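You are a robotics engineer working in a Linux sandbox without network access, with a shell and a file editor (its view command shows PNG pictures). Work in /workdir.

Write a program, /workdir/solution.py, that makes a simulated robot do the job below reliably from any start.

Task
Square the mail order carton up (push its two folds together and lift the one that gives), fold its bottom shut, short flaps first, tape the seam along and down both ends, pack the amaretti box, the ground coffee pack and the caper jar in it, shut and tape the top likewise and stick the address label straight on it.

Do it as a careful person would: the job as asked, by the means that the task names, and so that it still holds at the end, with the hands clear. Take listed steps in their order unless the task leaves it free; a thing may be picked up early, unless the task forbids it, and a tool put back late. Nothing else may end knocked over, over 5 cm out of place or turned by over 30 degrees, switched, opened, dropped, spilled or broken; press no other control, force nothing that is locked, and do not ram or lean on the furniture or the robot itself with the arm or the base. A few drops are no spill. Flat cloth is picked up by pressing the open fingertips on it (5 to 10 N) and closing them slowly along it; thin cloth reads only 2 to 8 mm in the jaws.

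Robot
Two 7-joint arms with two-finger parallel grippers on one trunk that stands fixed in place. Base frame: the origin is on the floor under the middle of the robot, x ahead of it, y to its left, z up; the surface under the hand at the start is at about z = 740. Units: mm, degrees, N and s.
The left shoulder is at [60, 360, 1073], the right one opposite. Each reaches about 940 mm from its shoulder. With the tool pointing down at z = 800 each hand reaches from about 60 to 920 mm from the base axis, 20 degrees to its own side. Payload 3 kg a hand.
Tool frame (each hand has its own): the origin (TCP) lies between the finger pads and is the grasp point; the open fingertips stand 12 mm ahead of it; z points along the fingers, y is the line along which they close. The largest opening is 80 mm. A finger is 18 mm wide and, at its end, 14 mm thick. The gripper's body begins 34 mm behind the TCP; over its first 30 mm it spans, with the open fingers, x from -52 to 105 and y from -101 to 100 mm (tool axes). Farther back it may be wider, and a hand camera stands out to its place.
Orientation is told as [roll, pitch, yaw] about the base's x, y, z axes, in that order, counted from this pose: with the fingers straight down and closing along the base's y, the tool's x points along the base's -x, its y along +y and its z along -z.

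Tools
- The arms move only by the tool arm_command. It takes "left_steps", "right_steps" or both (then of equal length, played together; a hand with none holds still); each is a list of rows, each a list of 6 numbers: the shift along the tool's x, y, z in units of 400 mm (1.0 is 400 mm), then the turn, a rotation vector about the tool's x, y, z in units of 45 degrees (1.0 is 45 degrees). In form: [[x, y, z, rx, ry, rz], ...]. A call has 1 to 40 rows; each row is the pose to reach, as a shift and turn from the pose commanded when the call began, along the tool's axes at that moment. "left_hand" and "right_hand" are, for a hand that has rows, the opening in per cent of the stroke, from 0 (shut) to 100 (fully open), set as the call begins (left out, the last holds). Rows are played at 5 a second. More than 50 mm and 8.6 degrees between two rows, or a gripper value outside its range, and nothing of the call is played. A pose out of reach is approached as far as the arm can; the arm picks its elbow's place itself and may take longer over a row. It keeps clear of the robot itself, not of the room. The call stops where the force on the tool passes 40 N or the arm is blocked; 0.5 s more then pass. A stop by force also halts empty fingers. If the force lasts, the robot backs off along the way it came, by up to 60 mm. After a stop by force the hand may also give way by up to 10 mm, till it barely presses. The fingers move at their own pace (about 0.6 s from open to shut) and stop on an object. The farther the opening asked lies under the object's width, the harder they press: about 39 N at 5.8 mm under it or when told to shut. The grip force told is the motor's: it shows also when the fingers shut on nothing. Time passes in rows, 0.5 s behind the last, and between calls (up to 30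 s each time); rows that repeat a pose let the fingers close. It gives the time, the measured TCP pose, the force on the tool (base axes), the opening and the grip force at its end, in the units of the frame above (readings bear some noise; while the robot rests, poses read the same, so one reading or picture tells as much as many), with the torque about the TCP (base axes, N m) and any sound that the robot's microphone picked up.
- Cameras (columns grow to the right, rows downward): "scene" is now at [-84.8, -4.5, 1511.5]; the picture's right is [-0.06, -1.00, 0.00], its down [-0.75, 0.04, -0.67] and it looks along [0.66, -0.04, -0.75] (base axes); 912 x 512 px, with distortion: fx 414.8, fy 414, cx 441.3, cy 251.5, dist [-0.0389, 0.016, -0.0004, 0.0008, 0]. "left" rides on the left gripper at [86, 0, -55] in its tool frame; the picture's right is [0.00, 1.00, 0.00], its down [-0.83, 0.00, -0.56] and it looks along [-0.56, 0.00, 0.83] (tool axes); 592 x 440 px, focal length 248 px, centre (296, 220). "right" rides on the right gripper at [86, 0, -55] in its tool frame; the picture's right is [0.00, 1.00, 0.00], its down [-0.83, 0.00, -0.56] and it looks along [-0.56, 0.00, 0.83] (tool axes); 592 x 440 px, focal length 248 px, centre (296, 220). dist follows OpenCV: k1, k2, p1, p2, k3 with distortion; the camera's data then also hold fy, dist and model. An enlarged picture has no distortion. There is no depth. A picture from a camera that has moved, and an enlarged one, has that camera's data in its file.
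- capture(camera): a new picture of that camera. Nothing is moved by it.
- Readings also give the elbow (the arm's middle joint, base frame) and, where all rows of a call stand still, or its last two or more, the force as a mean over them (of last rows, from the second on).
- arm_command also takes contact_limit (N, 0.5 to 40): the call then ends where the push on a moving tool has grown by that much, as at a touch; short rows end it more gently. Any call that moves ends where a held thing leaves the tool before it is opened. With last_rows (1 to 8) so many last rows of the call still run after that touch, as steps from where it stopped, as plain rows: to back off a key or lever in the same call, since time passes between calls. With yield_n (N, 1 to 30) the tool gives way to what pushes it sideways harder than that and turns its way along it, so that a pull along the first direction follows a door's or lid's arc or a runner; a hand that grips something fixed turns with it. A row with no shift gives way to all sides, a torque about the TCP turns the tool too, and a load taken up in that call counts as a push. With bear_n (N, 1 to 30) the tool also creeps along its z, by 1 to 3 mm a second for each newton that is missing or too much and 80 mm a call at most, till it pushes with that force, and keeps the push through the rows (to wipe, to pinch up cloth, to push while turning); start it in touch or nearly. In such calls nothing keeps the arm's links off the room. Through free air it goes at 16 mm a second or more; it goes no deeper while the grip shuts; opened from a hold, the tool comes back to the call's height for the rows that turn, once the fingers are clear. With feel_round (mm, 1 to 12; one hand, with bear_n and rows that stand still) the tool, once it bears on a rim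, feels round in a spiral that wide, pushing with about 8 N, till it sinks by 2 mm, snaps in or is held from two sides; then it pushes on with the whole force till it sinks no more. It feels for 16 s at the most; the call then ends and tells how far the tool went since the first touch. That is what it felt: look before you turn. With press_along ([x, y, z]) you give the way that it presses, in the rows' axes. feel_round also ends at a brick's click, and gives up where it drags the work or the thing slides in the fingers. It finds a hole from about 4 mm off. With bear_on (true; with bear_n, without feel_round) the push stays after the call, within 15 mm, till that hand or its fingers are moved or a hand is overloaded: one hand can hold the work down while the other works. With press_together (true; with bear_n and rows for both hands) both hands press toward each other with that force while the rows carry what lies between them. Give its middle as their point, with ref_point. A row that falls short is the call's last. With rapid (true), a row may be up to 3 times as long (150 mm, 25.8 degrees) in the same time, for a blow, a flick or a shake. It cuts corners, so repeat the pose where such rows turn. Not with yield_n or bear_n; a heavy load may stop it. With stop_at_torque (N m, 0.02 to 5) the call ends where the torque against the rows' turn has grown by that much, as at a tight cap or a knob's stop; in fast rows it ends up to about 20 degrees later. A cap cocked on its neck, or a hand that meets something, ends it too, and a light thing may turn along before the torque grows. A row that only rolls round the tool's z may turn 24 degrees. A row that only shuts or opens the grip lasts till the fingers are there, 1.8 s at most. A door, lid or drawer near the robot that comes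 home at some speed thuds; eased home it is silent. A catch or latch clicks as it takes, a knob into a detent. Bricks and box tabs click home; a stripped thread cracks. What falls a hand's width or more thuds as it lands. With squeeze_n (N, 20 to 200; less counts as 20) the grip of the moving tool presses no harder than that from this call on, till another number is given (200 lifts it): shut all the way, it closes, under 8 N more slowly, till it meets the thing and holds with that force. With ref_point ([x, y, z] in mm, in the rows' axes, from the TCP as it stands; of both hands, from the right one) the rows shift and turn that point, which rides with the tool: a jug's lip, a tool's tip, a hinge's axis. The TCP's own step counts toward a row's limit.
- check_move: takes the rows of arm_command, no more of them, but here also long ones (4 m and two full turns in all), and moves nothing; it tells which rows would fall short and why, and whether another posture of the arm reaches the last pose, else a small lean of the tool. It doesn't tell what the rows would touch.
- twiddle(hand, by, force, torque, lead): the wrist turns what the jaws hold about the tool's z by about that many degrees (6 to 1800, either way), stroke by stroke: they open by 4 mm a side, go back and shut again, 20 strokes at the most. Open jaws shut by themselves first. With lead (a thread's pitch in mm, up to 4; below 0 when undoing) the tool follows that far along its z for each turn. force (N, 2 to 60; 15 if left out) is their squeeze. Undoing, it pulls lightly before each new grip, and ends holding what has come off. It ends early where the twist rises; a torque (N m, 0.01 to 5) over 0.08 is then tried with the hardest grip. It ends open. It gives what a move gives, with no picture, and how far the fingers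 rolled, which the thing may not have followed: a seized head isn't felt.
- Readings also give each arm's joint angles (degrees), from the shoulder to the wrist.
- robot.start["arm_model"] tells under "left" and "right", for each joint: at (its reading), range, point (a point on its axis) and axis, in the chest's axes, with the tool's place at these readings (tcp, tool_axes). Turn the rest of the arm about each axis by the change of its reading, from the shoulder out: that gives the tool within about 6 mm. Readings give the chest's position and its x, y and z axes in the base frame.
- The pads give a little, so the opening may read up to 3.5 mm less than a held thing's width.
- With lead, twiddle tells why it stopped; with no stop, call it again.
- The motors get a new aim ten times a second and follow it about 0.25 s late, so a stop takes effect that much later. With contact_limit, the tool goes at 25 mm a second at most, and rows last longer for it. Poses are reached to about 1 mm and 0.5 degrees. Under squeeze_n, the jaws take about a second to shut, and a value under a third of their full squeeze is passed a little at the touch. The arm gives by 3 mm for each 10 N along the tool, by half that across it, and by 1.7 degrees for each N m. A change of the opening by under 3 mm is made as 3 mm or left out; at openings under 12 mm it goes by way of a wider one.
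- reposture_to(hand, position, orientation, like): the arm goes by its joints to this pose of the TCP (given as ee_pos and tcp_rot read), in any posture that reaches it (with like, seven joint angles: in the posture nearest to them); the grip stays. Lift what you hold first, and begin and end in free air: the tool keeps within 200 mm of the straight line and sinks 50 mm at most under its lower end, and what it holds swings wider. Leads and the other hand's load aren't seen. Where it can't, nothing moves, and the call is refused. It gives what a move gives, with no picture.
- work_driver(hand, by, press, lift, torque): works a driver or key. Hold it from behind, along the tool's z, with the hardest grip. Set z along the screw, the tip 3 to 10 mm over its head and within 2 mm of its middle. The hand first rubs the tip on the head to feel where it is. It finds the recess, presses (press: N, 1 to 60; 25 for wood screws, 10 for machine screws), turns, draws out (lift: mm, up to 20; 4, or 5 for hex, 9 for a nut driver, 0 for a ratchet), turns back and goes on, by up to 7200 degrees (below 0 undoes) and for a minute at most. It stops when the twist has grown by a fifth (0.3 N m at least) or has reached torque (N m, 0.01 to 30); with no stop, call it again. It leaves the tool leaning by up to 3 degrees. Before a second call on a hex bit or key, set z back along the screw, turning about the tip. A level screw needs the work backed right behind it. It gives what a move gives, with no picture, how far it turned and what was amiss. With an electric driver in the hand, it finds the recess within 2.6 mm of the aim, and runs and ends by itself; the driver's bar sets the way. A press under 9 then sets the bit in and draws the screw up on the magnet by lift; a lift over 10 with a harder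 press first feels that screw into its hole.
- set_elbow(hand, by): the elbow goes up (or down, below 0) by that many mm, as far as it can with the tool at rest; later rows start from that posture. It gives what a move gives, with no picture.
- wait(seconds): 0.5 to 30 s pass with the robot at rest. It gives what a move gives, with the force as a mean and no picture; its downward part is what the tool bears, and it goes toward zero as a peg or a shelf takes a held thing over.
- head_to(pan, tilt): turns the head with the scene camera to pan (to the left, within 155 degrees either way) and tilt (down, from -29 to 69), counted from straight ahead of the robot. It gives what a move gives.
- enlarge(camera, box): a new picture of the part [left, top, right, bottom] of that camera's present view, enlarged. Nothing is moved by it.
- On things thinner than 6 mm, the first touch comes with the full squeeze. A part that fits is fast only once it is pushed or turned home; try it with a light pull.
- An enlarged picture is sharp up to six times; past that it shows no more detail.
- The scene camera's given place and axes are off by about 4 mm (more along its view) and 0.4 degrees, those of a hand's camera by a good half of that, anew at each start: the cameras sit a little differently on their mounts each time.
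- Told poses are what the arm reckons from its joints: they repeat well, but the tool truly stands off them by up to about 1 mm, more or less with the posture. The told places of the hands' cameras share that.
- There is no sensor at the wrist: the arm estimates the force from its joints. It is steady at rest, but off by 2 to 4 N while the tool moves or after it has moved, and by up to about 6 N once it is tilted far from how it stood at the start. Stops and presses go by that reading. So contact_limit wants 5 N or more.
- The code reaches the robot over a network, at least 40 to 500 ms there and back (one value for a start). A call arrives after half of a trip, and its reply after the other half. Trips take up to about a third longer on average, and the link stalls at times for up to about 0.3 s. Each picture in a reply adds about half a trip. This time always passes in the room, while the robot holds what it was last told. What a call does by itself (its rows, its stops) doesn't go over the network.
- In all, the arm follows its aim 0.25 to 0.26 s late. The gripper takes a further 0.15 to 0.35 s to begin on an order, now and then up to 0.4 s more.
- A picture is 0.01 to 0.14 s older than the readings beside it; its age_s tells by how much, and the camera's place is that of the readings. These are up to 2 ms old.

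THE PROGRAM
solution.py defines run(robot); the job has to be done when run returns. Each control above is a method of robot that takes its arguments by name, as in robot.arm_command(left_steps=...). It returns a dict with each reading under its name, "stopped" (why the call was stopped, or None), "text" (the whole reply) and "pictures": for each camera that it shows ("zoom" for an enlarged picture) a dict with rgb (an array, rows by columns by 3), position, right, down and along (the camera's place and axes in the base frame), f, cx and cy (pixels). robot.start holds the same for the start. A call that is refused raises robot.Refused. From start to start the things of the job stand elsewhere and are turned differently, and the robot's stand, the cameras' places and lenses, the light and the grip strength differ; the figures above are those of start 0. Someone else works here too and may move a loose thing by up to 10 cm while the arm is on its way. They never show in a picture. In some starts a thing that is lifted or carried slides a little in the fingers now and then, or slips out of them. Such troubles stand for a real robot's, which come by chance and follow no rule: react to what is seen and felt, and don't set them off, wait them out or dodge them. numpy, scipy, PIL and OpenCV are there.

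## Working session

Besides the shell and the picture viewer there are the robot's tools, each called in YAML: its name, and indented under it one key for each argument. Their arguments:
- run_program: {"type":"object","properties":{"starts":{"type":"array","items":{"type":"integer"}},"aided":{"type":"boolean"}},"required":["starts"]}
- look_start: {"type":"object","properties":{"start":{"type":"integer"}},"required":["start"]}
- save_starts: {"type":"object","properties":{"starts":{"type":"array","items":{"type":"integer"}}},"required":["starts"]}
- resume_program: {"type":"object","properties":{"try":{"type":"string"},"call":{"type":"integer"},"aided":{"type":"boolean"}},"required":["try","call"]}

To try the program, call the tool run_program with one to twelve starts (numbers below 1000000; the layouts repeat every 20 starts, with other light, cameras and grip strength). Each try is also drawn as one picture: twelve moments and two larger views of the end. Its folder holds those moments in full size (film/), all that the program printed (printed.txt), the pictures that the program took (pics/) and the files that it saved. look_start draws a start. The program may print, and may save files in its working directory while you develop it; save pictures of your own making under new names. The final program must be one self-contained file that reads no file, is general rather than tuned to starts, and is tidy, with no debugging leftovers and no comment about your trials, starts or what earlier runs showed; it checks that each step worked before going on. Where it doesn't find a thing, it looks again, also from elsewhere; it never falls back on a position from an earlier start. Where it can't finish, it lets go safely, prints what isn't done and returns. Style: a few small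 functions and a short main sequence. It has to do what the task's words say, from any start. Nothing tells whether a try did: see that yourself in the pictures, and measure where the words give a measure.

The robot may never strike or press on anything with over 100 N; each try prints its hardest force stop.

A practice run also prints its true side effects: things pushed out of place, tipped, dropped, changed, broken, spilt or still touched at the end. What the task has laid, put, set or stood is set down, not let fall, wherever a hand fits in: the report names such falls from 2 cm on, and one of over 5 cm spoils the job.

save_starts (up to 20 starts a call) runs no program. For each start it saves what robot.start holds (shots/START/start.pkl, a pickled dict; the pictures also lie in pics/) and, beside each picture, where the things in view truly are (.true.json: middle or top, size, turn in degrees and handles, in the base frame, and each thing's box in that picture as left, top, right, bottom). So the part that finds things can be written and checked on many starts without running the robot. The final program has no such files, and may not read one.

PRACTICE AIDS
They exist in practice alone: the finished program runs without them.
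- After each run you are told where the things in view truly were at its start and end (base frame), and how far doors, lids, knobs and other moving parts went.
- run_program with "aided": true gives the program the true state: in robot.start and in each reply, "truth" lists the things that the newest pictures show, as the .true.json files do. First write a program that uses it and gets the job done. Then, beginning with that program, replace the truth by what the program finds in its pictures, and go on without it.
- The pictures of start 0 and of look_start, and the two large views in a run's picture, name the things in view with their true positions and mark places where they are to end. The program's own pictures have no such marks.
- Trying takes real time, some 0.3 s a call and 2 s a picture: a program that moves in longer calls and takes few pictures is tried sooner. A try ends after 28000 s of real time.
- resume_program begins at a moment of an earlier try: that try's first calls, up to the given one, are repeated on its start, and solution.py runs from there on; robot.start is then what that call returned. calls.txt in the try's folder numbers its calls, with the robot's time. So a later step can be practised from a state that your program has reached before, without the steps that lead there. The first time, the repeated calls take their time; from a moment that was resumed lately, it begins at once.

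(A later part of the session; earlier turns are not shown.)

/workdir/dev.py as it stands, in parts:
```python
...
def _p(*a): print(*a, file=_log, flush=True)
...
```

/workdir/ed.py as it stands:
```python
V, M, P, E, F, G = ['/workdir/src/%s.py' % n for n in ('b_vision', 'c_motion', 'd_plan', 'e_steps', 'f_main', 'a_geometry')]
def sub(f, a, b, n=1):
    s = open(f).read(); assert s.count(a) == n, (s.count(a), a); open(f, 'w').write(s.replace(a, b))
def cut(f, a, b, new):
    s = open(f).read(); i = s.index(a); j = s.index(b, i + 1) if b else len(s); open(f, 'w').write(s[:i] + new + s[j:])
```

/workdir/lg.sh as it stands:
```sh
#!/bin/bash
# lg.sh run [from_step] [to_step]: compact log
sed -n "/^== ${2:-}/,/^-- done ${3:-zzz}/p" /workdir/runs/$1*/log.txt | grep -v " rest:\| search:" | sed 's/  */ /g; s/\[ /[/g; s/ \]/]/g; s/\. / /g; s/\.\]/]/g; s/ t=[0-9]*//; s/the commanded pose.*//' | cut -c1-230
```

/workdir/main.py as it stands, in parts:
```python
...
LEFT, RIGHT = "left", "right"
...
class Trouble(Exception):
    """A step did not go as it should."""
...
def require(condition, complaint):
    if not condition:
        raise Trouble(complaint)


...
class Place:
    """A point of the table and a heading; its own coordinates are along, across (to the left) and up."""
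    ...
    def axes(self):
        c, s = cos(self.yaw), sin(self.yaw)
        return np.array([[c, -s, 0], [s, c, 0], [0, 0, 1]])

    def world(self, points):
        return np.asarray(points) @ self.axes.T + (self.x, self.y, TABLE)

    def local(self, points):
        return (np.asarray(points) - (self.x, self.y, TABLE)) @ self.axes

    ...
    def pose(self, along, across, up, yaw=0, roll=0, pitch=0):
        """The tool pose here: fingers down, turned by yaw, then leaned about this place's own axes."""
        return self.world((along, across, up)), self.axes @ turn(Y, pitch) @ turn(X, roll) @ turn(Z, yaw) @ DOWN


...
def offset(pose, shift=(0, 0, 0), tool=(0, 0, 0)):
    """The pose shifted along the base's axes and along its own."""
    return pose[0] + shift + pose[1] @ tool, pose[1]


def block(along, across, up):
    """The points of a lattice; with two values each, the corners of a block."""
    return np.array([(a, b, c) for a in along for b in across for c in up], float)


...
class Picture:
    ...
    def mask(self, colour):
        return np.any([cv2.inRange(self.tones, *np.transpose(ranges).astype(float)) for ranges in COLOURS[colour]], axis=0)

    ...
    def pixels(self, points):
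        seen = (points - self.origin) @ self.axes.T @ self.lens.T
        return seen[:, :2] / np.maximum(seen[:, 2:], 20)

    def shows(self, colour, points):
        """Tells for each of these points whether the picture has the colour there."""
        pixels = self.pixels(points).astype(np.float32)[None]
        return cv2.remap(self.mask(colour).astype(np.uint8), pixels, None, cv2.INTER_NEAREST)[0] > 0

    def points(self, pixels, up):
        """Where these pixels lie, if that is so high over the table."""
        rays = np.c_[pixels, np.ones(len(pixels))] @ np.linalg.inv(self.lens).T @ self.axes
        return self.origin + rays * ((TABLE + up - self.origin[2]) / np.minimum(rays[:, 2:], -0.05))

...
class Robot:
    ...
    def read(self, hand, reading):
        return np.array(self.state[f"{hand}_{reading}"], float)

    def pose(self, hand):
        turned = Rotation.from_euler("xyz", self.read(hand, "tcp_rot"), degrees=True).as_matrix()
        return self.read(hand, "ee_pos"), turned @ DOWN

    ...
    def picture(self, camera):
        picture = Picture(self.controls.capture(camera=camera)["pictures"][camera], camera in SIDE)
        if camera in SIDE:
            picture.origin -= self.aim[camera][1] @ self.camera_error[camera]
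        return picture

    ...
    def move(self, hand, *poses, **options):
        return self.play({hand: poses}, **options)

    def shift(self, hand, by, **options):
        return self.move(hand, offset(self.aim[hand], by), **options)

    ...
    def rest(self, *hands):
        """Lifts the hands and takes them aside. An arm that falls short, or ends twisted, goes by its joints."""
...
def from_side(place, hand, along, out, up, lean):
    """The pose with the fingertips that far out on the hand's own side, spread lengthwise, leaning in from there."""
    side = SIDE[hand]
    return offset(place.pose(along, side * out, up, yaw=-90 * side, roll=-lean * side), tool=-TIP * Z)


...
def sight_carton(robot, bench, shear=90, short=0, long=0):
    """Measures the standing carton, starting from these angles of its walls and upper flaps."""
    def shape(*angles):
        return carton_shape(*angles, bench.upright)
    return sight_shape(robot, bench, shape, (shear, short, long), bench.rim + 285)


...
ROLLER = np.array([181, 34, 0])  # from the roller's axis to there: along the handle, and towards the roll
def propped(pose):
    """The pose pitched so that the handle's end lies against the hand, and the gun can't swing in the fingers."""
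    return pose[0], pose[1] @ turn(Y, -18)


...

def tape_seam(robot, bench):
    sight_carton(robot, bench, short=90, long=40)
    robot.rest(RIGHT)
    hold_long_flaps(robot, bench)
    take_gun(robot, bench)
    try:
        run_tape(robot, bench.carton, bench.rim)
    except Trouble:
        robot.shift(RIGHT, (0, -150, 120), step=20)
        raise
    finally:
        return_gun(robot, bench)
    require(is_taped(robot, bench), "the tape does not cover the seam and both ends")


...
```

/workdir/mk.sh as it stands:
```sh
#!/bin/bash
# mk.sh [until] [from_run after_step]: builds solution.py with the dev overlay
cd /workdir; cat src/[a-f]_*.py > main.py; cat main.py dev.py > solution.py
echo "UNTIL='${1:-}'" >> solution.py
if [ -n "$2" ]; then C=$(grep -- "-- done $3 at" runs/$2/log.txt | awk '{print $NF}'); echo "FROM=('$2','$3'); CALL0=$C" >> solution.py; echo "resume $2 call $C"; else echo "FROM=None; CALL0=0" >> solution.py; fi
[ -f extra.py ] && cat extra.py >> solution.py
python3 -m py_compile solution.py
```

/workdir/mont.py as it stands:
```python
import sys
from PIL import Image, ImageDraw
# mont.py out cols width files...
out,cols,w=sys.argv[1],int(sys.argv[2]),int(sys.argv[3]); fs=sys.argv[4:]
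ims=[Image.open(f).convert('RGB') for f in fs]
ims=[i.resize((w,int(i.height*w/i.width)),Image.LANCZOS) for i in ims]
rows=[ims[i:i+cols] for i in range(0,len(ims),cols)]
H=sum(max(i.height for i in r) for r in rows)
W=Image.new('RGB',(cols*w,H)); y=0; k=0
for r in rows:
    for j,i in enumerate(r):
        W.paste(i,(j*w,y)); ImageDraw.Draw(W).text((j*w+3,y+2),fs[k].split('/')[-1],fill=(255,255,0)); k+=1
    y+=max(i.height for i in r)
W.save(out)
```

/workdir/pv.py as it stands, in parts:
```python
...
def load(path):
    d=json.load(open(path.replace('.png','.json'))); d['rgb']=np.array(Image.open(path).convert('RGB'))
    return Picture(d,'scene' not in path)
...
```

View /workdir/v/m.png

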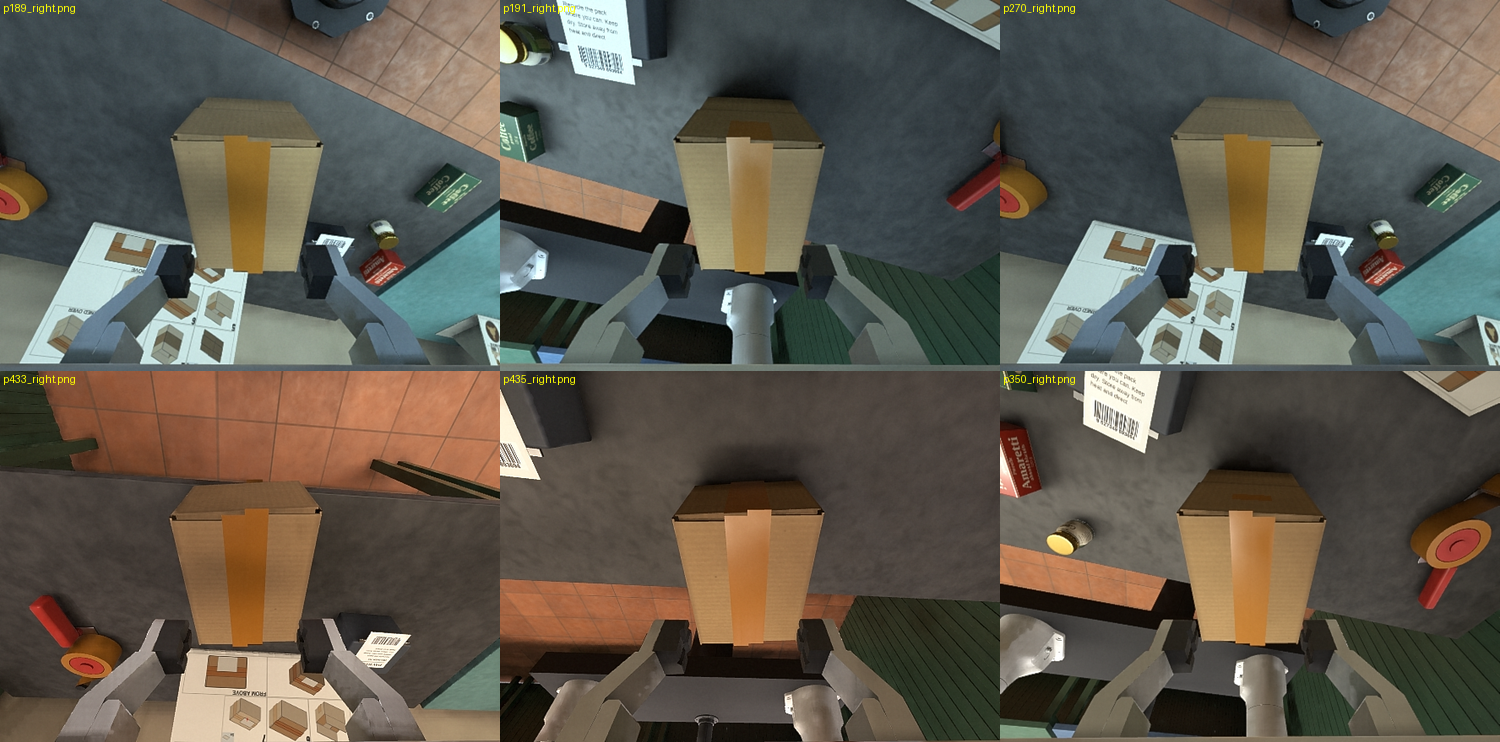

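```bash
cd /workdir && ls runs/062_start3/p*scene.png runs/062_start2/p*scene.png; python3 - <<'E'
from PIL import Image
import glob
fs=[('runs/062_start3/p192_scene.png',(330,130,570,330)),('runs/062_start2/p436_scene.png',(300,130,540,330)),('runs/062_start2/p499_scene.png',(150,50,800,480)),('runs/062_start2/p433_right.png',(180,100,420,300)),('runs/062_start2/p435_right.png',(180,100,420,300)),('runs/062_start2/p241_right.png',(180,100,420,300))]
W=Image.new('RGB',(1500,840))
for i,(f,b) in enumerate(fs):
    W.paste(Image.open(f).crop(b).resize((500,420),Image.LANCZOS),(i%3*500,i//3*420))
W.save('v/m.png')
E
```

```text
runs/062_start2/p003_scene.png
runs/062_start2/p090_scene.png
runs/062_start2/p163_scene.png
runs/062_start2/p280_scene.png
runs/062_start2/p436_scene.png
runs/062_start2/p470_scene.png
runs/062_start2/p499_scene.png
runs/062_start2/p506_scene.png
runs/062_start3/p003_scene.png
runs/062_start3/p192_scene.png
runs/062_start3/p273_scene.png
runs/062_start3/p298_scene.png
runs/062_start3/p305_scene.png
```

View /workdir/v/m.png

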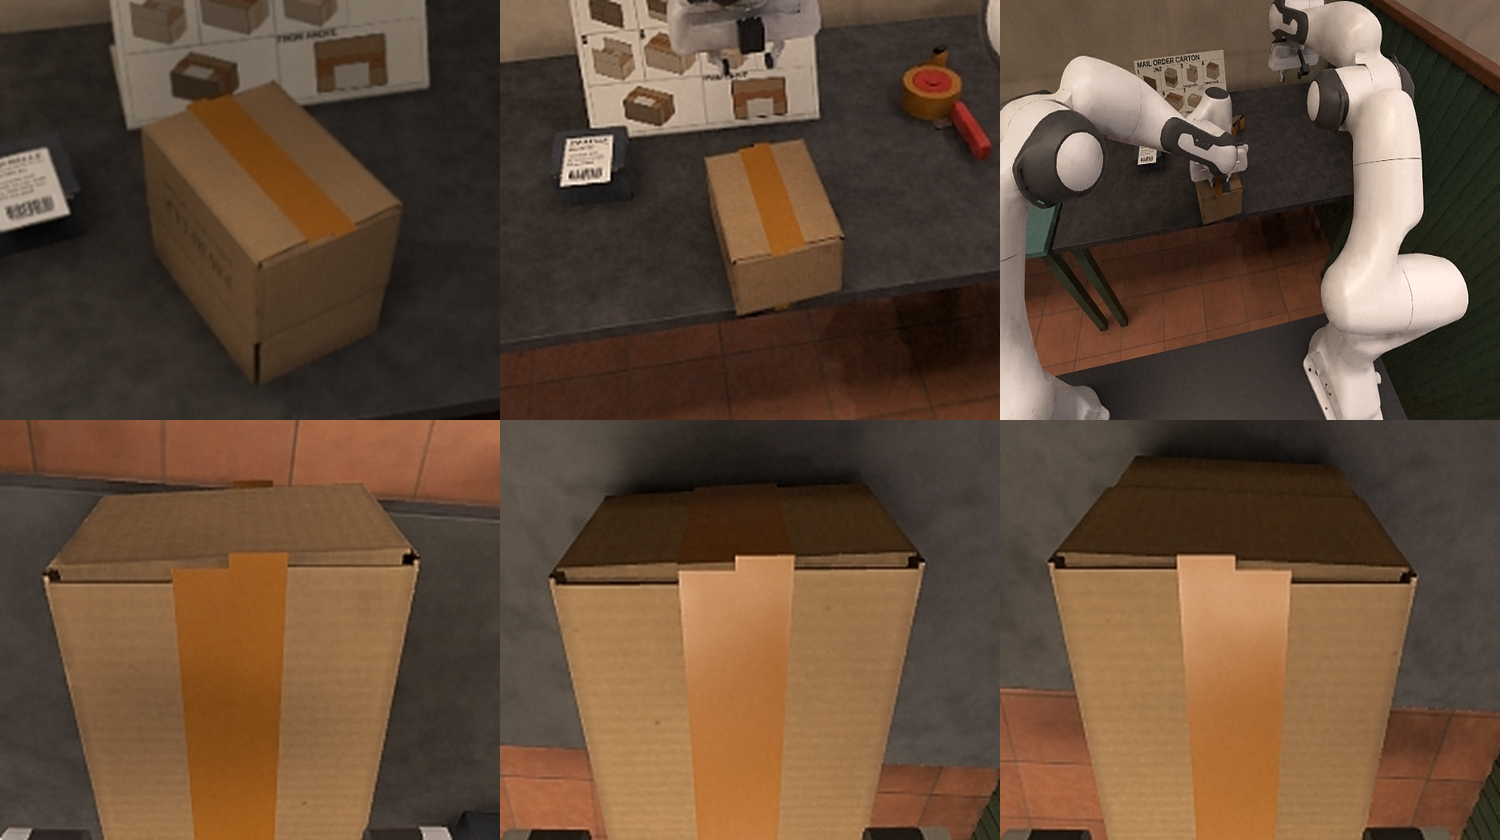

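```bash
cd /workdir
cat > extra.py <<'E'
RETRY = False
def zoom(robot, box, l, z, half=45):
    if not hasattr(robot, 'sc'): robot.sc = robot.picture('scene')
    u, v = robot.sc.pixels(box.world(np.array([[l, 0, z]])))[0]
    robot.controls.enlarge(camera='scene', box=[int(u - half), int(v - half * .8), int(u + half), int(v + half * .8)])
def run_tape(robot, box, rim):
    felt = np.zeros(2)
    def gun(along, up, tilt, across=0):
        roller = box.pose(along + felt[0], across, rim + 2 + up, yaw=-90, roll=90, pitch=-tilt)
        return propped(offset(roller, tool=ROLLER + felt[1] * X))
    def roll(*waypoints, step=5):
        robot.move(RIGHT, *[gun(*point) for point in waypoints], step=step)
    def each(*waypoints):
        for p in waypoints:
            roll(p, step=4); _p('   at', p, felt); zoom(robot, box, -114, rim - 5)
    def feel(which, start, point, reading, axis, enough):
        loads = []
        for felt[which] in felt[which] + start - np.sign(start) * np.arange(0, abs(start) + 10, 1.5):
            roll(point)
            loads.append(robot.read(RIGHT, reading) @ axis)
            if loads[-1] - min(loads) > enough:
                return
        raise Trouble("the roller does not meet the carton")
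    robot.shift(RIGHT, 60 * Z, step=10)
    robot.shift(RIGHT, 200 * Z, step=25)
    roll((100, 90, 30, -250), (150, 10, 10, -150), (150, -20, 0, -60), (145, -45, 0), step=30)
    robot.picture(RIGHT)
    feel(0, 11, (118, -45, 0), "ft_torque", -box.axes[:, 1], 0.7)
    for p in ((118, -30, 0), (118, -15, 0), (118, 0, 0), (118, 7, 3), (114, 14, 6), (103, 20, 10)):
        roll(p, step=4); _p('   at', p, felt)
    feel(1, 9, (103, 10, 10), "ft_force", Z, 6.5)
    roll((70, 10, 10))
    robot.shift(LEFT, 30 * Z, step=5)
    robot.shift(LEFT, box.axes @ (0, 170, 60), step=25, grip=80)
    roll((-80, 10, 12))
    robot.move(LEFT, from_side(box, LEFT, 30, 82, rim + 53, 40))
    robot.move(LEFT, from_side(box, LEFT, 30, 52, rim + 18, 40), step=10)
    robot.move(LEFT, from_side(box, LEFT, 30, 52, rim + 1, 40), step=2)
    robot.picture(LEFT)
    each((-116, 10, 11), (-124, 14, 11), (-133, 11, 11), (-133, -6, 15), (-133, -14, 35))
    robot.picture(LEFT); robot.picture(RIGHT)
    feel(0, -13, (-120, -14, 35), "ft_torque", box.axes[:, 1], 0.27)
    each((-118, -16, 40), (-117.5, -23, 45), (-117.5, -38, 45), (-117, -50, 42))
    each((-117.5, -50, 36), (-120, -50, 30), (-122.5, -50, 24))
    robot.shift(RIGHT, box.axes @ (-20, 0, 0), step=4); zoom(robot, box, -114, rim - 5)
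    robot.shift(RIGHT, (-10, -70, 20), step=10); zoom(robot, box, -114, rim - 5)
    robot.shift(LEFT, (0, 20, 30), step=8)
    robot.shift(RIGHT, (0, -150, 60))
    robot.rest(LEFT)
E
./mk.sh tape_bottom 062_start3 fold_long_bottom_flaps
```

```text
resume 062_start3 call 121
```

resume_program:
  try: "062_start3"
  call: 121
  aided: true

```text
start 3: the program ran to its end; ended at 467 s after 102 calls; force stops 0; side effects: none; picture: runs/063_start3/film.png
truly, at the start (base frame, mm): mail order carton middle [531.0, -133.0, 742.0], turned -67.0 degrees; amaretti box middle [442.0, 70.0, 765.0], turned -83.0 degrees; mail order carton inside top [485.0, -152.0, 818.0], turned -67.0 degrees; ground coffee pack middle [538.0, 68.0, 762.0], turned -64.0 degrees; caper jar middle [614.0, 214.0, 770.0], turned -123.0 degrees; address label middle [682.0, 86.0, 815.0], turned -79.0 degrees; label feeder middle [708.0, 90.0, 777.0], turned -79.0 degrees; mail order carton back wall middle [589.0, -271.0, 751.0], turned to 178.0 degrees (shut 90.0, open 0.0); mail order carton back bottom flap middle [502.0, -307.0, 751.0], turned to 0.0 degrees (shut 90.0, open 0.0); mail order carton back top flap middle [675.0, -235.0, 751.0], turned to 0.0 degrees (shut 90.0, open 0.0); mail order carton front bottom flap middle [445.0, -169.0, 742.0], turned to 0.0 degrees (shut 90.0, open 0.0); mail order carton left wall middle [518.0, -100.0, 748.0], turned to 2.0 degrees (shut 90.0, open 0.0); mail order carton left bottom flap middle [435.0, -135.0, 748.0], turned to 0.0 degrees (shut 90.0, open 0.0); mail order carton left top flap middle [601.0, -66.0, 748.0], turned to 0.0 degrees (shut 90.0, open 0.0); mail order carton front top flap middle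 [618.0, -97.0, 742.0], turned to 0.0 degrees (shut 90.0, open 0.0)
truly, at the end (base frame, mm): mail order carton middle [528.0, -90.0, 871.0], turned -159.0 degrees; amaretti box middle [728.0, 311.0, 765.0], turned 0.0 degrees; mail order carton inside top [556.0, -162.0, 921.0], turned -159.0 degrees; ground coffee pack middle [458.0, 250.0, 762.0], turned 0.0 degrees; caper jar middle [614.0, 214.0, 770.0], turned -123.0 degrees; address label middle [682.0, 86.0, 815.0], turned -79.0 degrees; mail order carton left bottom flap middle [621.0, -135.0, 921.0], turned to 93.0 degrees (shut 90.0, open 0.0); mail order carton front bottom flap middle [542.0, -126.0, 927.0], turned to 90.4 degrees (shut 90.0, open 0.0); mail order carton back bottom flap middle [564.0, -200.0, 927.0], turned to 90.2 degrees (shut 90.0, open 0.0); mail order carton left wall middle [657.0, -122.0, 871.0], turned to 87.5 degrees (shut 90.0, open 0.0); mail order carton right bottom flap middle [484.0, -191.0, 923.0], turned to 90.7 degrees (shut 90.0, open 0.0); mail order carton back wall middle [578.0, -236.0, 871.0], turned to 92.5 degrees (shut 90.0, open 0.0); mail order carton left top flap middle [658.0, -122.0, 782.0], turned to -1.3 degrees (shut 90.0, open 0.0); mail order carton right wall middle [448.0, -204.0, 871.0], turned to 87.5 degrees (shut 90.0, open 0.0); mail order carton front top flap middle [528.0, -91.0, 778.0], turned to 1.4 degrees (shut 90.0, open 0.0); mail order carton right top flap middle [449.0, -203.0, 782.0], turned to 0.8 degrees (shut 90.0, open 0.0)
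truly, parts that move: mail order carton back wall turns from 90 (shut) to 0 (open) degrees: 178 at the start, 45 to 178 on the way, 92.5 at the end; mail order carton back bottom flap turns from 90 (shut) to 0 (open) degrees: 0 at the start, -12.4 to 90.3 on the way, 90.2 at the end; mail order carton back top flap turns from 90 (shut) to 0 (open) degrees: 0 at the start, -0.5 to 1.8 on the way, 1.8 at the end; mail order carton front bottom flap turns from 90 (shut) to 0 (open) degrees: 0 at the start, -2 to 90.4 on the way, 90.4 at the end; mail order carton left wall turns from 90 (shut) to 0 (open) degrees: 2 at the start, 2 to 135 on the way, 87.5 at the end; mail order carton left bottom flap turns from 90 (shut) to 0 (open) degrees: 0 at the start, 0 to 171.6 on the way, 93 at the end; mail order carton left top flap turns from 90 (shut) to 0 (open) degrees: 0 at the start, -1.5 to 0 on the way, -1.3 at the end; mail order carton front top flap turns from 90 (shut) to 0 (open) degrees: 0 at the start, -0.2 to 2 on the way, 1.4 at the end
FAILED in tape_bottom call 222 Trouble('the tape does not cover the seam and both ends')
clock 465.7 real 270 s
```

```bash
cd /workdir && ./lg.sh 063 | grep -v "hold_long\|picture" | sed -n 8,90p | cut -c1-150; ls runs/063_start3/p*png | tr '\n' ' '; python3 mont.py v/m.png 5 330 $(ls runs/063_start3/p*scene.png | sed -n 2,16p)
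```

```text
 shows red 1.00 (10)
[140] run_tape:1386 r p[728.8 -630.1 826.1] r[0 -18 -4] F[1.5 -2.6 -2.6] T[30 47 -3] o22.1 g26 e1242 
[141] run_tape:1387 r p[729.9 -630.8 1026.6] r[0 -18 -4] F[2.1 -2 -4.2] T[10 28 2] o22.1 g26 e1320 
[142] run_tape:1388 r p[719.6 -97.8 1064.2] r[0 72 -69] F[-4.1 -5.9 -5.3] T[38 -6 -55] o22.1 g26 e1253 
[144] feel:1381 r p[705.3 -103 1064.9] r[0 72 -69] F[-3.3 -4.9 -5] T[43 -5 -50] o22.1 g26 e1265 
[145] feel:1381 r p[703.8 -103.7 1064.2] r[0 72 -69] F[-3.6 -4.8 -5.4] T[44 -7 -46] o22.1 g25 e1267 
[146] feel:1381 r p[702.5 -104.2 1064.7] r[0 72 -69] F[-3.5 -5.1 -5.6] T[53 4 -44] o22.1 g26 e1267 
[147] feel:1381 r p[700.5 -105.1 1064.3] r[0 72 -69] F[-3.4 -4.5 -5.6] T[46 4 -43] o22.1 g25 e1270 
[148] feel:1381 r p[699.5 -105.7 1064.9] r[0 72 -68] F[-2.7 -4 -5.2] T[46 -10 -47] o22.1 g26 e1271 
[149] feel:1381 r p[698.7 -105.8 1064.5] r[1 72 -68] F[-1.6 -3.9 -5.1] T[48 -40 -54] o22.1 g26 e1273 
[150] feel:1381 r p[697.1 -106.1 1064.8] r[2 72 -66] F[-0.7 -3.6 -4.4] T[58 -65 -46] o22.1 g26 e1275 
[151] feel:1381 r p[696.6 -106.5 1064.4] r[3 72 -66] F[-0.7 -3.1 -4.8] T[67 -75 -54] o22.1 g26 e1275 
[152] run_tape:1392 r p[696.2 -106.8 1079.5] r[2 72 -66] F[-0.3 -3.8 -4.1] T[50 -65 -46] o22.1 g26 e1280 
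 at (118, -30, 0) [0.5 0]
[153] run_tape:1392 r p[696.6 -106.9 1095] r[2 72 -67] F[-0.7 -4.1 -3.7] T[22 -60 -56] o22.1 g25 e1282 
 at (118, -15, 0) [0.5 0]
[154] run_tape:1392 r p[696.5 -106.7 1109.7] r[2 72 -67] F[-0.3 -3.3 -4.5] T[41 -66 -56] o22.1 g25 e1286 
 at (118, 0, 0) [0.5 0]
[155] run_tape:1392 r p[686.4 -110.2 1117.7] r[9 72 -60] F[-2.4 -4.3 -5.3] T[57 -29 -50] o22.1 g25 e1300 
 at (118, 7, 3) [0.5 0]
[156] run_tape:1392 r p[673.5 -115.1 1126.2] r[18 72 -51] F[-2.5 -3.9 -5.2] T[31 4 -36] o22.1 g25 e1314 
 at (114, 14, 6) [0.5 0]
[157] run_tape:1392 r p[651.7 -123.6 1132.4] r[30 70 -41] F[-4.2 -3.7 -5.3] T[35 -3 -50] o22.1 g25 e1333 
 at (103, 20, 10) [0.5 0]
[158] feel:1381 r p[650.3 -124.4 1131.7] r[30 70 -41] F[-4.6 -4.1 -4.4] T[33 -2 -45] o22.1 g26 e1334 
[159] feel:1381 r p[650 -124.3 1130.8] r[30 70 -41] F[-4.5 -4.3 -4.7] T[35 -3 -43] o22.1 g26 e1334 
[160] feel:1381 r p[651.1 -124.2 1128.9] r[30 70 -41] F[-4.9 -4.7 -4.6] T[23 -9 -50] o22.1 g26 e1332 
[161] feel:1381 r p[650.8 -124.1 1127.9] r[30 70 -41] F[-5.2 -4.9 -2.6] T[27 -9 -53] o22.1 g26 e1332 
[162] feel:1381 r p[650.7 -124 1126.8] r[30 70 -40] F[-5.1 -4.9 -0.5] T[30 -12 -52] o22.1 g25 e1332 
[163] feel:1381 r p[651.6 -124.2 1126.5] r[30 70 -41] F[-5.9 -5.3 4.6] T[27 4 -52] o22.1 g25 e1332 
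[164] run_tape:1394 r p[621.1 -135.7 1126.5] r[31 70 -39] F[-3.3 -5.2 3.1] T[69 -21 -59] o22.1 g26 e1349 
[165] run_tape:1395 l p[487.9 -186.8 968] r[0 0 21] F[0.6 0.4 1.1] T[-17 27 1] o31.7 g0 e1294 
[166] run_tape:1396 l p[427.5 -27.8 1028.1] r[0 0 21] F[0.6 -0.2 1.1] T[-7 22 10] o80.0 g0 e1387 
[167] run_tape:1397 r p[474.7 -192 1126.5] r[35 69 -36] F[-3.9 -4.7 4.1] T[46 -21 -50] o22.1 g25 e1397 
[168] run_tape:1398 l p[549.8 -67.9 989.1] r[0 -40 -69] F[0.9 0.6 0.6] T[1 39 -9] o80.0 g0 e1349 
[169] run_tape:1399 l p[560.6 -96 954] r[0 -40 -69] F[1.3 1.1 0.8] T[-5 49 -2] o80.0 g0 e1323 
[170] run_tape:1400 l p[559.8 -95.9 943.6] r[0 -40 -69] F[-0.3 0.9 14.6] T[-2 57 0] o79.8 g0 e1317 
[172] each:1377 r p[443.1 -204 1125.4] r[30 70 -40] F[-4.2 -5.4 -0.2] T[20 26 -33] o22.1 g26 e1399 
 at (-116, 10, 11) [0.5 1.5]
[175] each:1377 r p[436.5 -206.5 1129] r[32 69 -39] F[-3 -4.3 -5.2] T[25 -13 -39] o22.1 g26 e1399 
 at (-124, 14, 11) [0.5 1.5]
[177] each:1377 r p[427.8 -209.7 1126.1] r[32 69 -39] F[-2.7 -4.1 -5.4] T[38 6 -27] o22.1 g25 e1399 
 at (-133, 11, 11) [0.5 1.5]
[179] each:1377 r p[415.7 -215 1108.5] r[41 67 -30] F[-3.5 -4.6 -5] T[29 -12 -32] o22.1 g26 e1398 
 at (-133, -6, 15) [0.5 1.5]
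[181] each:1377 r p[357.4 -236.8 1084.4] r[66 52 -8] F[-3.3 -5.4 -4] T[25 -2 -36] o22.1 g25 e1391 
 at (-133, -14, 35) [0.5 1.5]
[185] feel:1381 r p[357.5 -236.8 1084.4] r[66 52 -8] F[-3.4 -5.6 -4] T[26 -3 -38] o22.1 g25 e1391 
[186] feel:1381 r p[359 -236.8 1084.5] r[66 52 -8] F[-3.3 -5.9 -3.8] T[11 0 -39] o22.1 g25 e1391 
[187] feel:1381 r p[360.1 -236 1084.6] r[66 52 -8] F[-3.4 -5.7 -4] T[11 3 -43] o22.1 g26 e1391 
[188] feel:1381 r p[361.2 -235.8 1084.5] r[66 52 -8] F[-3.7 -5.7 -4.2] T[6 5 -37] o22.1 g26 e1392 
[189] feel:1381 r p[362.8 -234.9 1084.8] r[66 52 -9] F[-5.2 -6 -4.5] T[1 22 -32] o22.1 g25 e1392 
[190] each:1377 r p[350.5 -238.9 1075] r[70 48 -6] F[-7 -6.8 -4.5] T[17 44 -56] o22.1 g26 e1389 
 at (-118, -16, 40) [-6.5 1.5]
[192] each:1377 r p[338.4 -244.1 1059.3] r[73 43 -4] F[-6.3 -5 -4.8] T[14 42 -35] o22.3 g25 e1388 
 at (-117.5, -23, 45) [-6.5 1.5]
[194] each:1377 r p[338.1 -244 1045] r[73 43 -4] F[-5.9 -4.6 -4.7] T[17 24 -17] o22.3 g26 e1391 
 at (-117.5, -38, 45) [-6.5 1.5]
[196] each:1377 r p[346 -241 1038.1] r[71 46 -5] F[-8.3 -6.6 -2.5] T[-22 50 -32] o22.3 g26 e1395 
 at (-117, -50, 42) [-6.5 1.5]
[198] each:1377 r p[361.9 -234.9 1046.9] r[66 51 -8] F[-7.2 -6.2 -3.2] T[-9 51 -52] o22.3 g26 e1396 
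 at (-117.5, -50, 36) [-6.5 1.5]
[200] each:1377 r p[376.1 -229.4 1055.1] r[62 56 -12] F[-7.9 -7.6 -2.2] T[3 26 -46] o22.5 g26 e1398 
 at (-120, -50, 30) [-6.5 1.5]
[202] each:1377 r p[390.4 -224 1062] r[55 61 -18] F[-11.3 -7.4 4] T[-9 41 -40] o22.7 g26 e1399 
 at (-122.5, -50, 24) [-6.5 1.5]
[204] run_tape:1407 r p[373 -230.5 1060] r[56 60 -17] F[-3.3 -4.4 -5.2] T[29 8 -33] o22.7 g26 e1397 
[206] run_tape:1408 r p[363.2 -300.7 1079.3] r[56 60 -17] F[-2.5 -4.6 -4.9] T[18 -4 -44] o22.5 g26 e1395 
[208] run_tape:1409 l p[559.8 -76.6 967] r[0 -40 -69] F[2.1 -0.3 -0.2] T[4 41 -17] o80.0 g0 e1334 
[209] run_tape:1410 r p[364.2 -451.1 1139.8] r[56 61 -17] F[-3.7 -5.1 -6.3] T[49 8 -46] o22.3 g25 e1395 
[211] return_gun:988 r p[728.7 -629.3 796.6] r[0 -18 -4] F[1.8 -2.1 -3.6] T[18 37 -2] o22.3 g25 e1225 
[212] return_gun:989 r p[728.2 -629.2 767.1] r[0 -18 -4] F[1.4 -2.4 -2.2] T[14 37 4] o22.3 g25 e1207 
[213] return_gun:990 r p[728.4 -629.2 767.3] r[0 -17 -4] F[2 -2.4 1.7] T[23 22 1] o52.3 g0 e1205 
[214] return_gun:991 r p[729 -629 825.9] r[0 -18 -4] F[3 -1.9 -0.7] T[27 13 1] o52.3 g0 e1241 
 saw carton (553.0 -161.2 21.3) [87.6 94.8 85.2] match 0.98
 shows tape 1.00 (82)
[219] is_taped:1061 r p[448.6 -202 1077.4] r[0 0 22] F[1.1 -2 -0.8] T[35 -7 -3] o52.3 g0 e1396 
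 shows tape 1.00 (82)
 shows tape 0.00 (0)
[221] is_taped:1061 r p[653.5 -122.3 1078.2] r[0 0 -158] F[1.9 -2.2 -0.5] T[20 10 -16] o52.3 g0 e1354 
 shows tape 0.85 (70)
 shows tape 0.00 (0)
Traceback (most recent call last):
runs/063_start3/p123_right.png runs/063_start3/p133_right.png runs/063_start3/p135_right.png runs/063_start3/p139_right.png runs/063_start3/p143_right.png runs/063_start3/p171_left.png runs/063_start3/p173_scene.png runs/063_start3/p174_scene.png runs/063_start3/p176_scene.png runs/063_start3/p178_scene.png runs/063_start3/p180_scene.png runs/063_start3/p182_scene.png runs/063_start3/p183_left.png runs/063_start3/p184_right.png runs/063_start3/p191_scene.png runs/063_start3/p193_scene.png runs/063_start3/p195_scene.png runs/063_start3/p197_scene.png runs/063_start3/p199_scene.png runs/063_start3/p201_scene.png runs/063_start3/p203_scene.png runs/063_start3/p205_scene.png runs/063_start3/p207_scene.png runs/063_start3/p217_right.png runs/063_start3/p218_right.png runs/063_start3/p220_right.png runs/063_start3/p222_right.png runs/063_start3/p223_scene.png 
```

View /workdir/v/m.png

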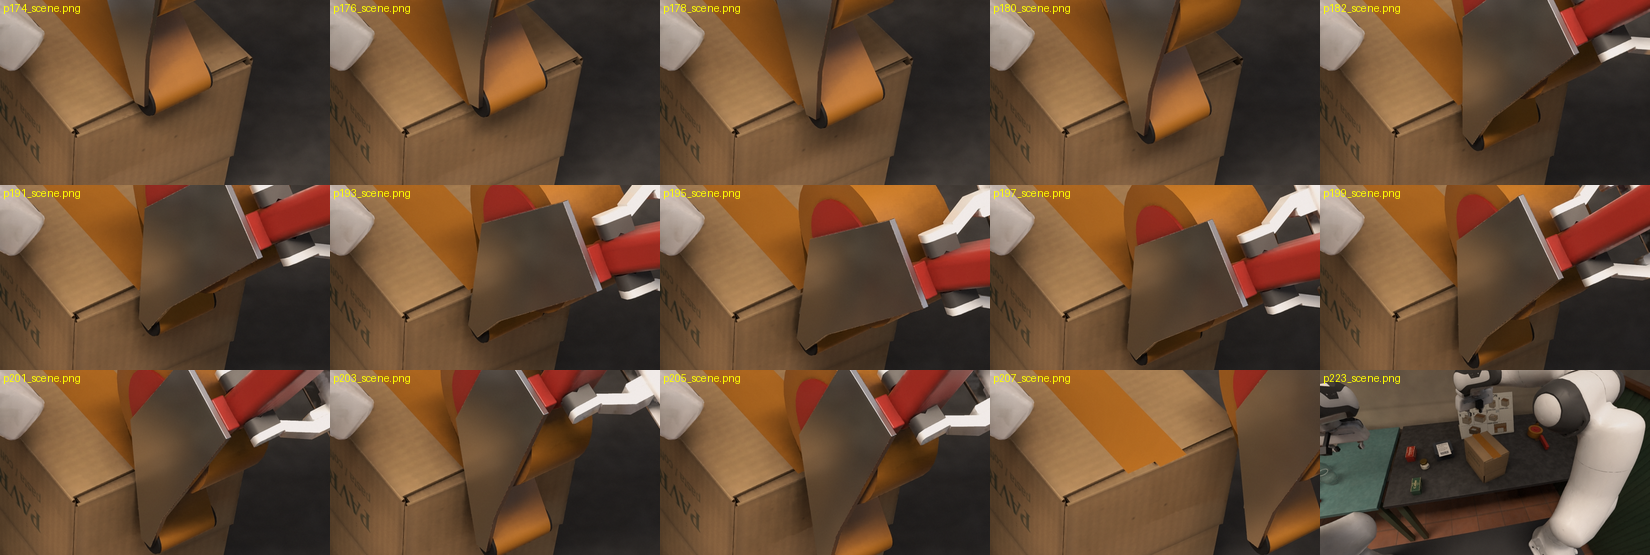

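```bash
cd /workdir; cat pv.py; cat > tv3.py <<'E'
exec(open('pv.py').read())
import re,glob
for run in sys.argv[1:]:
    L=open('runs/%s/log.txt'%run).read().split('\n'); box=None; rim=187
    for i,l in enumerate(L):
        if l.startswith('== tape_top'): rim=112
        m=re.match(r'\s+saw carton \((\S+) (\S+) (\S+)\)',l)
        if m: box=Place(*map(float,m.groups()))
        if 'is_taped' in l and 'picture' in L[i+1]:
            n=int(re.match(r'\[(\d+)',L[i+1]).group(1)); p=load('runs/%s/p%03d_right.png'%(run,n))
            end=np.sign(box.local(p.origin)[0])
            def tone(ac):
                px=p.pixels(box.world(block([end*115],ac,rim-np.arange(12,36,3)))).astype(np.float32)[None]
                return cv2.remap(p.tones,px,None,cv2.INTER_LINEAR)[0].reshape(len(ac),-1,3).mean(0)
            a,b=tone((-12,-4,4,12)),tone((-50,-40,40,50)); d=a-b
            print(run,n,rim,int(end),'wall',b.mean(0).round(2),'d',d.mean(0).round(2),'rb',(d[:,0]-d[:,1]).round(2))
E
python3 tv3.py 058_start0 060_start0 062_start0 062_start2 062_start3 063_start3
```

```text
import json,glob,sys
from PIL import Image
exec(''.join(open(f'/workdir/src/{f}.py').read() for f in ('a_geometry','b_vision','c_motion','d_plan','e_steps')))
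np.set_printoptions(precision=2,suppress=True,linewidth=200)
def load(path):
    d=json.load(open(path.replace('.png','.json'))); d['rgb']=np.array(Image.open(path).convert('RGB'))
    return Picture(d,'scene' not in path)
PAL={'card':(200,160,90),'red':(255,0,0),'green':(0,200,0),'gold':(255,255,0),'white':(255,255,255),'table':(70,70,90),'tape':(255,120,0)}
def classes(p):
    o=np.zeros(p.open.shape+(3,),np.uint8)
    for c in PAL: o[p.mask(c)]=PAL.get(c,(0,255,255))
    return o
058_start0 198 187 -1 wall [ 0.2  -0.3   0.34] d [ 0.16 -0.39 -0.13] rb [0.89 0.89 0.88 0.79 0.57 0.28 0.09 0.01]
058_start0 200 187 1 wall [ 0.25 -0.48 -0.27] d [ 0.2  -0.38 -0.12] rb [0.59 0.6  0.61 0.61 0.59 0.55 0.53 0.52]
058_start0 432 112 -1 wall [ 0.2  -0.3   0.16] d [ 0.11 -0.24 -0.12] rb [0.82 0.75 0.54 0.26 0.08 0.03 0.08 0.22]
058_start0 434 112 1 wall [ 0.26 -0.5  -0.34] d [ 0.2  -0.42 -0.13] rb [0.66 0.65 0.63 0.62 0.61 0.61 0.6  0.58]
062_start0 195 187 -1 wall [ 0.2  -0.29  0.33] d [ 0.23 -0.64 -0.22] rb [0.87 0.88 0.88 0.88 0.88 0.86 0.85 0.85]
062_start0 197 187 1 wall [ 0.26 -0.5  -0.28] d [ 0.08 -0.21 -0.07] rb [0.02 0.02 0.02 0.05 0.19 0.45 0.71 0.84]
062_start0 272 187 -1 wall [ 0.2  -0.29  0.33] d [ 0.24 -0.63 -0.22] rb [0.89 0.9  0.9  0.87 0.85 0.84 0.85 0.86]
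062_start0 274 187 1 wall [ 0.25 -0.48 -0.26] d [ 0.06 -0.12 -0.06] rb [0.03 0.02 0.01 0.02 0.08 0.21 0.44 0.63]
062_start0 348 187 -1 wall [ 0.2  -0.29  0.35] d [ 0.23 -0.64 -0.2 ] rb [0.86 0.88 0.89 0.88 0.87 0.86 0.86 0.86]
062_start0 350 187 1 wall [ 0.25 -0.48 -0.27] d [ 0.05 -0.11 -0.04] rb [-0.01 -0.01 -0.01  0.    0.06  0.19  0.43  0.66]
062_start2 239 187 -1 wall [ 0.2  -0.3   0.38] d [ 0.25 -0.69 -0.2 ] rb [0.94 0.94 0.95 0.96 0.96 0.95 0.93 0.92]
062_start2 241 187 1 wall [ 0.28 -0.54 -0.51] d [0.   0.01 0.01] rb [ 0.   -0.02  0.    0.02  0.   -0.02 -0.02 -0.  ]
062_start2 433 112 -1 wall [ 0.2  -0.29  0.27] d [ 0. -0. -0.] rb [ 0.    0.01  0.02  0.01 -0.   -0.01  0.    0.01]
062_start2 435 112 1 wall [ 0.28 -0.54 -0.54] d [ 0.19 -0.26 -0.13] rb [0.49 0.49 0.48 0.46 0.44 0.43 0.41 0.4 ]
062_start3 189 187 -1 wall [ 0.19 -0.28  0.23] d [ 0. -0.  0.] rb [ 0.04  0.   -0.   -0.   -0.   -0.   -0.    0.  ]
062_start3 191 187 1 wall [ 0.26 -0.46 -0.19] d [ 0.21 -0.41 -0.12] rb [0.62 0.63 0.63 0.62 0.61 0.61 0.61 0.6 ]
062_start3 270 187 -1 wall [ 0.19 -0.27  0.26] d [ 0.01 -0.01  0.01] rb [ 0.09  0.03  0.01  0.   -0.    0.    0.   -0.  ]
062_start3 272 187 1 wall [ 0.26 -0.46 -0.2 ] d [ 0.19 -0.32 -0.12] rb [0.52 0.51 0.52 0.52 0.53 0.53 0.5  0.47]
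063_start3 220 187 -1 wall [ 0.2  -0.28  0.22] d [ 0.   -0.    0.01] rb [ 0.04  0.   -0.   -0.01 -0.01 -0.01  0.    0.  ]
063_start3 222 187 1 wall [ 0.26 -0.46 -0.21] d [ 0.   -0.01  0.  ] rb [ 0.03  0.01  0.    0.01  0.02  0.02  0.01 -0.  ]
```

```bash
cd /workdir && python3 - <<'E'
from ed import *
cut(E, "def run_tape(", "def tape_seam(", '''class Roller:
    """Leads the gun's roller round the carton: its places are (along, up from the top, the handle's tilt, across)."""

    def __init__(self, robot, box, rim):
        self.robot, self.box, self.top = robot, box, rim + 2
        self.felt = np.zeros(3)  # the carton's offset from where it was seen, in its own axes

    def pose(self, along, up, tilt, across=0):
        return self.box.pose(*self.felt + (along, across, self.top + up), yaw=-90, roll=90, pitch=-tilt)

    def roll(self, *places, step=4):
        self.robot.move(RIGHT, *[propped(offset(self.pose(*place), tool=ROLLER)) for place in places], step=step)

    def push(self, place, outward):
        """Goes there and tells the carton's push, from the wrist's force and torque together."""
        self.roll(place)
        way = self.box.axes @ outward
        lever = np.cross(self.pose(*place)[0] - self.robot.aim[RIGHT][0], way) / 1000
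        force, torque = self.robot.read(RIGHT, "ft_force"), self.robot.read(RIGHT, "ft_torque")
        return (force @ way + 50 * torque @ lever) / (1 + 50 * lever @ lever)

    def press(self, outward, clear, enough, *places):
        """Comes up to a face from so far off, and goes deeper at each place till it pushes enough for tape to stick."""
        self.felt += clear * outward
        free = []
        for _ in range(3):
            free.append(self.push(places[0], outward))
            self.felt -= 1.5 * outward
        for place in places:
            while (missing := enough + np.mean(free) - self.push(place, outward)) > 0:
                self.felt -= np.clip(missing / 2, 0.7, 1.5) * outward
                require(self.felt @ outward > -15, "the roller does not meet the carton")


def run_tape(robot, box, rim):
    """Rolls tape up the far end, along the seam and down the near end, and cuts it."""
    roller = Roller(robot, box, rim)
    robot.shift(RIGHT, 60 * Z, step=10)
    robot.shift(RIGHT, 200 * Z, step=25)
    roller.roll((100, 90, 30, -250), (150, 10, 10, -150), (150, -20, 0, -60), (145, -48, 0), step=30)
    roller.press(X, 16, 4.5, *[(116, up, 0) for up in (-48, -36, -24, -12)])
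    roller.roll((116, 0, 0), (117, 7, 3), (114, 14, 6), (103, 20, 10))
    roller.press(Z, 9, 5.5, (103, 10, 10))
    roller.roll((70, 10, 10), step=5)
    robot.shift(LEFT, 30 * Z, step=5)
    robot.shift(LEFT, box.axes @ (0, 170, 60), step=25, grip=80)
    roller.roll((-80, 10, 12), step=5)
    robot.move(LEFT, from_side(box, LEFT, 30, 82, rim + 53, 40))
    robot.move(LEFT, from_side(box, LEFT, 30, 52, rim + 18, 40), step=10)
    robot.move(LEFT, from_side(box, LEFT, 30, 52, rim + 1, 40), step=2)
    roller.roll((-116, 10, 11), (-124, 14, 11), (-136, 11, 11), (-136, -4, 15), (-136, -10, 50))
    roller.press(-X, 14, 5, *[(-122, up, 50) for up in (-10, -20, -31, -42)])
    roller.roll((-122, -52, 50), (-122, -52, 42), (-123.5, -52, 36), (-126, -52, 30), (-128.5, -52, 24))
    robot.shift(RIGHT, box.axes @ (-20, 0, 0), step=4)
    robot.shift(RIGHT, (-10, -70, 20), step=10)
    robot.shift(LEFT, (0, 20, 30), step=8)
    robot.shift(RIGHT, (0, -150, 60))
    robot.rest(LEFT)


def is_taped(robot, bench):
    """Looks at the strip from above and from beyond each end, where it has to be more orange than the wall."""
    sight_carton(robot, bench, short=90, long=90)
    box, rim = bench.carton, bench.rim
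    seam, ends = box.world(block(range(-100, 101, 5), (-8, 8), [rim + 4])), []
    covered = robot.picture(RIGHT).shows("tape", seam)
    for end, yaw in ((-1, 0), (1, 180)):
        robot.move(RIGHT, box.pose(end * 110, 0, rim + 150, yaw))
        picture = robot.picture(RIGHT)
        covered |= picture.shows("tape", seam)
        strip, wall = (picture.tones_at(box.world(block([end * 115], (-out, out), rim - np.arange(12, 32, 2)))) for out in (8, 45))
        ends.append((strip - wall) @ (1, -1, 0) > 0.2)
    return min(part.mean() for part in (covered, *ends)) > 0.8


''')
cut(V, "    def shows(", "    def points(", '''    def tones_at(self, points):
        return cv2.remap(self.tones, self.pixels(points).astype(np.float32)[None], None, cv2.INTER_NEAREST)[0]

    def shows(self, colour, points):
        """Tells for each of these points whether the picture has the colour there."""
        pixels = self.pixels(points).astype(np.float32)[None]
        return cv2.remap(self.mask(colour).astype(np.uint8), pixels, None, cv2.INTER_NEAREST)[0] > 0

''')
E
cat >> dev.py <<'E'
_push = Roller.push
def _pu(s, place, outward):
    v = _push(s, place, outward); _p('   push %.1f at' % v, place, s.felt); return v
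Roller.push = _pu
E
echo "RETRY=False" > extra.py; ./mk.sh tape_bottom 062_start3 fold_long_bottom_flaps
```

```text
resume 062_start3 call 121
```

resume_program:
  try: "062_start3"
  call: 121
  aided: true

```text
start 3: the program ran to its end; ended at 515 s after 131 calls; force stops 0; side effects: none; picture: runs/064_start3/film.png
truly, at the start (base frame, mm): mail order carton middle [531.0, -133.0, 742.0], turned -67.0 degrees; amaretti box middle [442.0, 70.0, 765.0], turned -83.0 degrees; mail order carton inside top [485.0, -152.0, 818.0], turned -67.0 degrees; ground coffee pack middle [538.0, 68.0, 762.0], turned -64.0 degrees; caper jar middle [614.0, 214.0, 770.0], turned -123.0 degrees; address label middle [682.0, 86.0, 815.0], turned -79.0 degrees; label feeder middle [708.0, 90.0, 777.0], turned -79.0 degrees; mail order carton back wall middle [589.0, -271.0, 751.0], turned to 178.0 degrees (shut 90.0, open 0.0); mail order carton back bottom flap middle [502.0, -307.0, 751.0], turned to 0.0 degrees (shut 90.0, open 0.0); mail order carton back top flap middle [675.0, -235.0, 751.0], turned to 0.0 degrees (shut 90.0, open 0.0); mail order carton front bottom flap middle [445.0, -169.0, 742.0], turned to 0.0 degrees (shut 90.0, open 0.0); mail order carton left wall middle [518.0, -100.0, 748.0], turned to 2.0 degrees (shut 90.0, open 0.0); mail order carton left bottom flap middle [435.0, -135.0, 748.0], turned to 0.0 degrees (shut 90.0, open 0.0); mail order carton left top flap middle [601.0, -66.0, 748.0], turned to 0.0 degrees (shut 90.0, open 0.0); mail order carton front top flap middle [618.0, -97.0, 742.0], turned to 0.0 degrees (shut 90.0, open 0.0)
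truly, at the end (base frame, mm): mail order carton middle [529.0, -90.0, 871.0], turned -157.0 degrees; amaretti box middle [728.0, 311.0, 765.0], turned 0.0 degrees; mail order carton inside top [558.0, -161.0, 921.0], turned -157.0 degrees; ground coffee pack middle [458.0, 250.0, 762.0], turned 0.0 degrees; caper jar middle [614.0, 214.0, 770.0], turned -123.0 degrees; address label middle [682.0, 86.0, 815.0], turned -79.0 degrees; mail order carton left bottom flap middle [623.0, -132.0, 923.0], turned to 90.5 degrees (shut 90.0, open 0.0); mail order carton front bottom flap middle [543.0, -125.0, 927.0], turned to 90.3 degrees (shut 90.0, open 0.0); mail order carton back bottom flap middle [567.0, -199.0, 927.0], turned to 90.0 degrees (shut 90.0, open 0.0); mail order carton left wall middle [659.0, -119.0, 871.0], turned to 87.6 degrees (shut 90.0, open 0.0); mail order carton right bottom flap middle [488.0, -191.0, 923.0], turned to 90.0 degrees (shut 90.0, open 0.0); mail order carton back wall middle [582.0, -234.0, 871.0], turned to 92.4 degrees (shut 90.0, open 0.0); mail order carton left top flap middle [660.0, -119.0, 782.0], turned to -1.3 degrees (shut 90.0, open 0.0); mail order carton right wall middle [452.0, -205.0, 871.0], turned to 87.6 degrees (shut 90.0, open 0.0); mail order carton front top flap middle [529.0, -90.0, 778.0], turned to 1.1 degrees (shut 90.0, open 0.0); label feeder middle [708.0, 90.0, 777.0], turned -79.0 degrees
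truly, parts that move: mail order carton back wall turns from 90 (shut) to 0 (open) degrees: 178 at the start, 92.4 to 178 on the way, 92.4 at the end; mail order carton back bottom flap turns from 90 (shut) to 0 (open) degrees: 0 at the start, 0 to 90.1 on the way, 90 at the end; mail order carton back top flap turns from 90 (shut) to 0 (open) degrees: 0 at the start, 0 to 1.4 on the way, 1.4 at the end; mail order carton front bottom flap turns from 90 (shut) to 0 (open) degrees: 0 at the start, 0 to 90.3 on the way, 90.3 at the end; mail order carton left wall turns from 90 (shut) to 0 (open) degrees: 2 at the start, 2 to 87.6 on the way, 87.6 at the end; mail order carton left bottom flap turns from 90 (shut) to 0 (open) degrees: 0 at the start, 0 to 97.1 on the way, 90.5 at the end; mail order carton left top flap turns from 90 (shut) to 0 (open) degrees: 0 at the start, -1.3 to 0 on the way, -1.3 at the end; mail order carton front top flap turns from 90 (shut) to 0 (open) degrees: 0 at the start, -0.3 to 1.3 on the way, 1.1 at the end
reached tape_bottom call 252
clock 514.3 real 288 s
```

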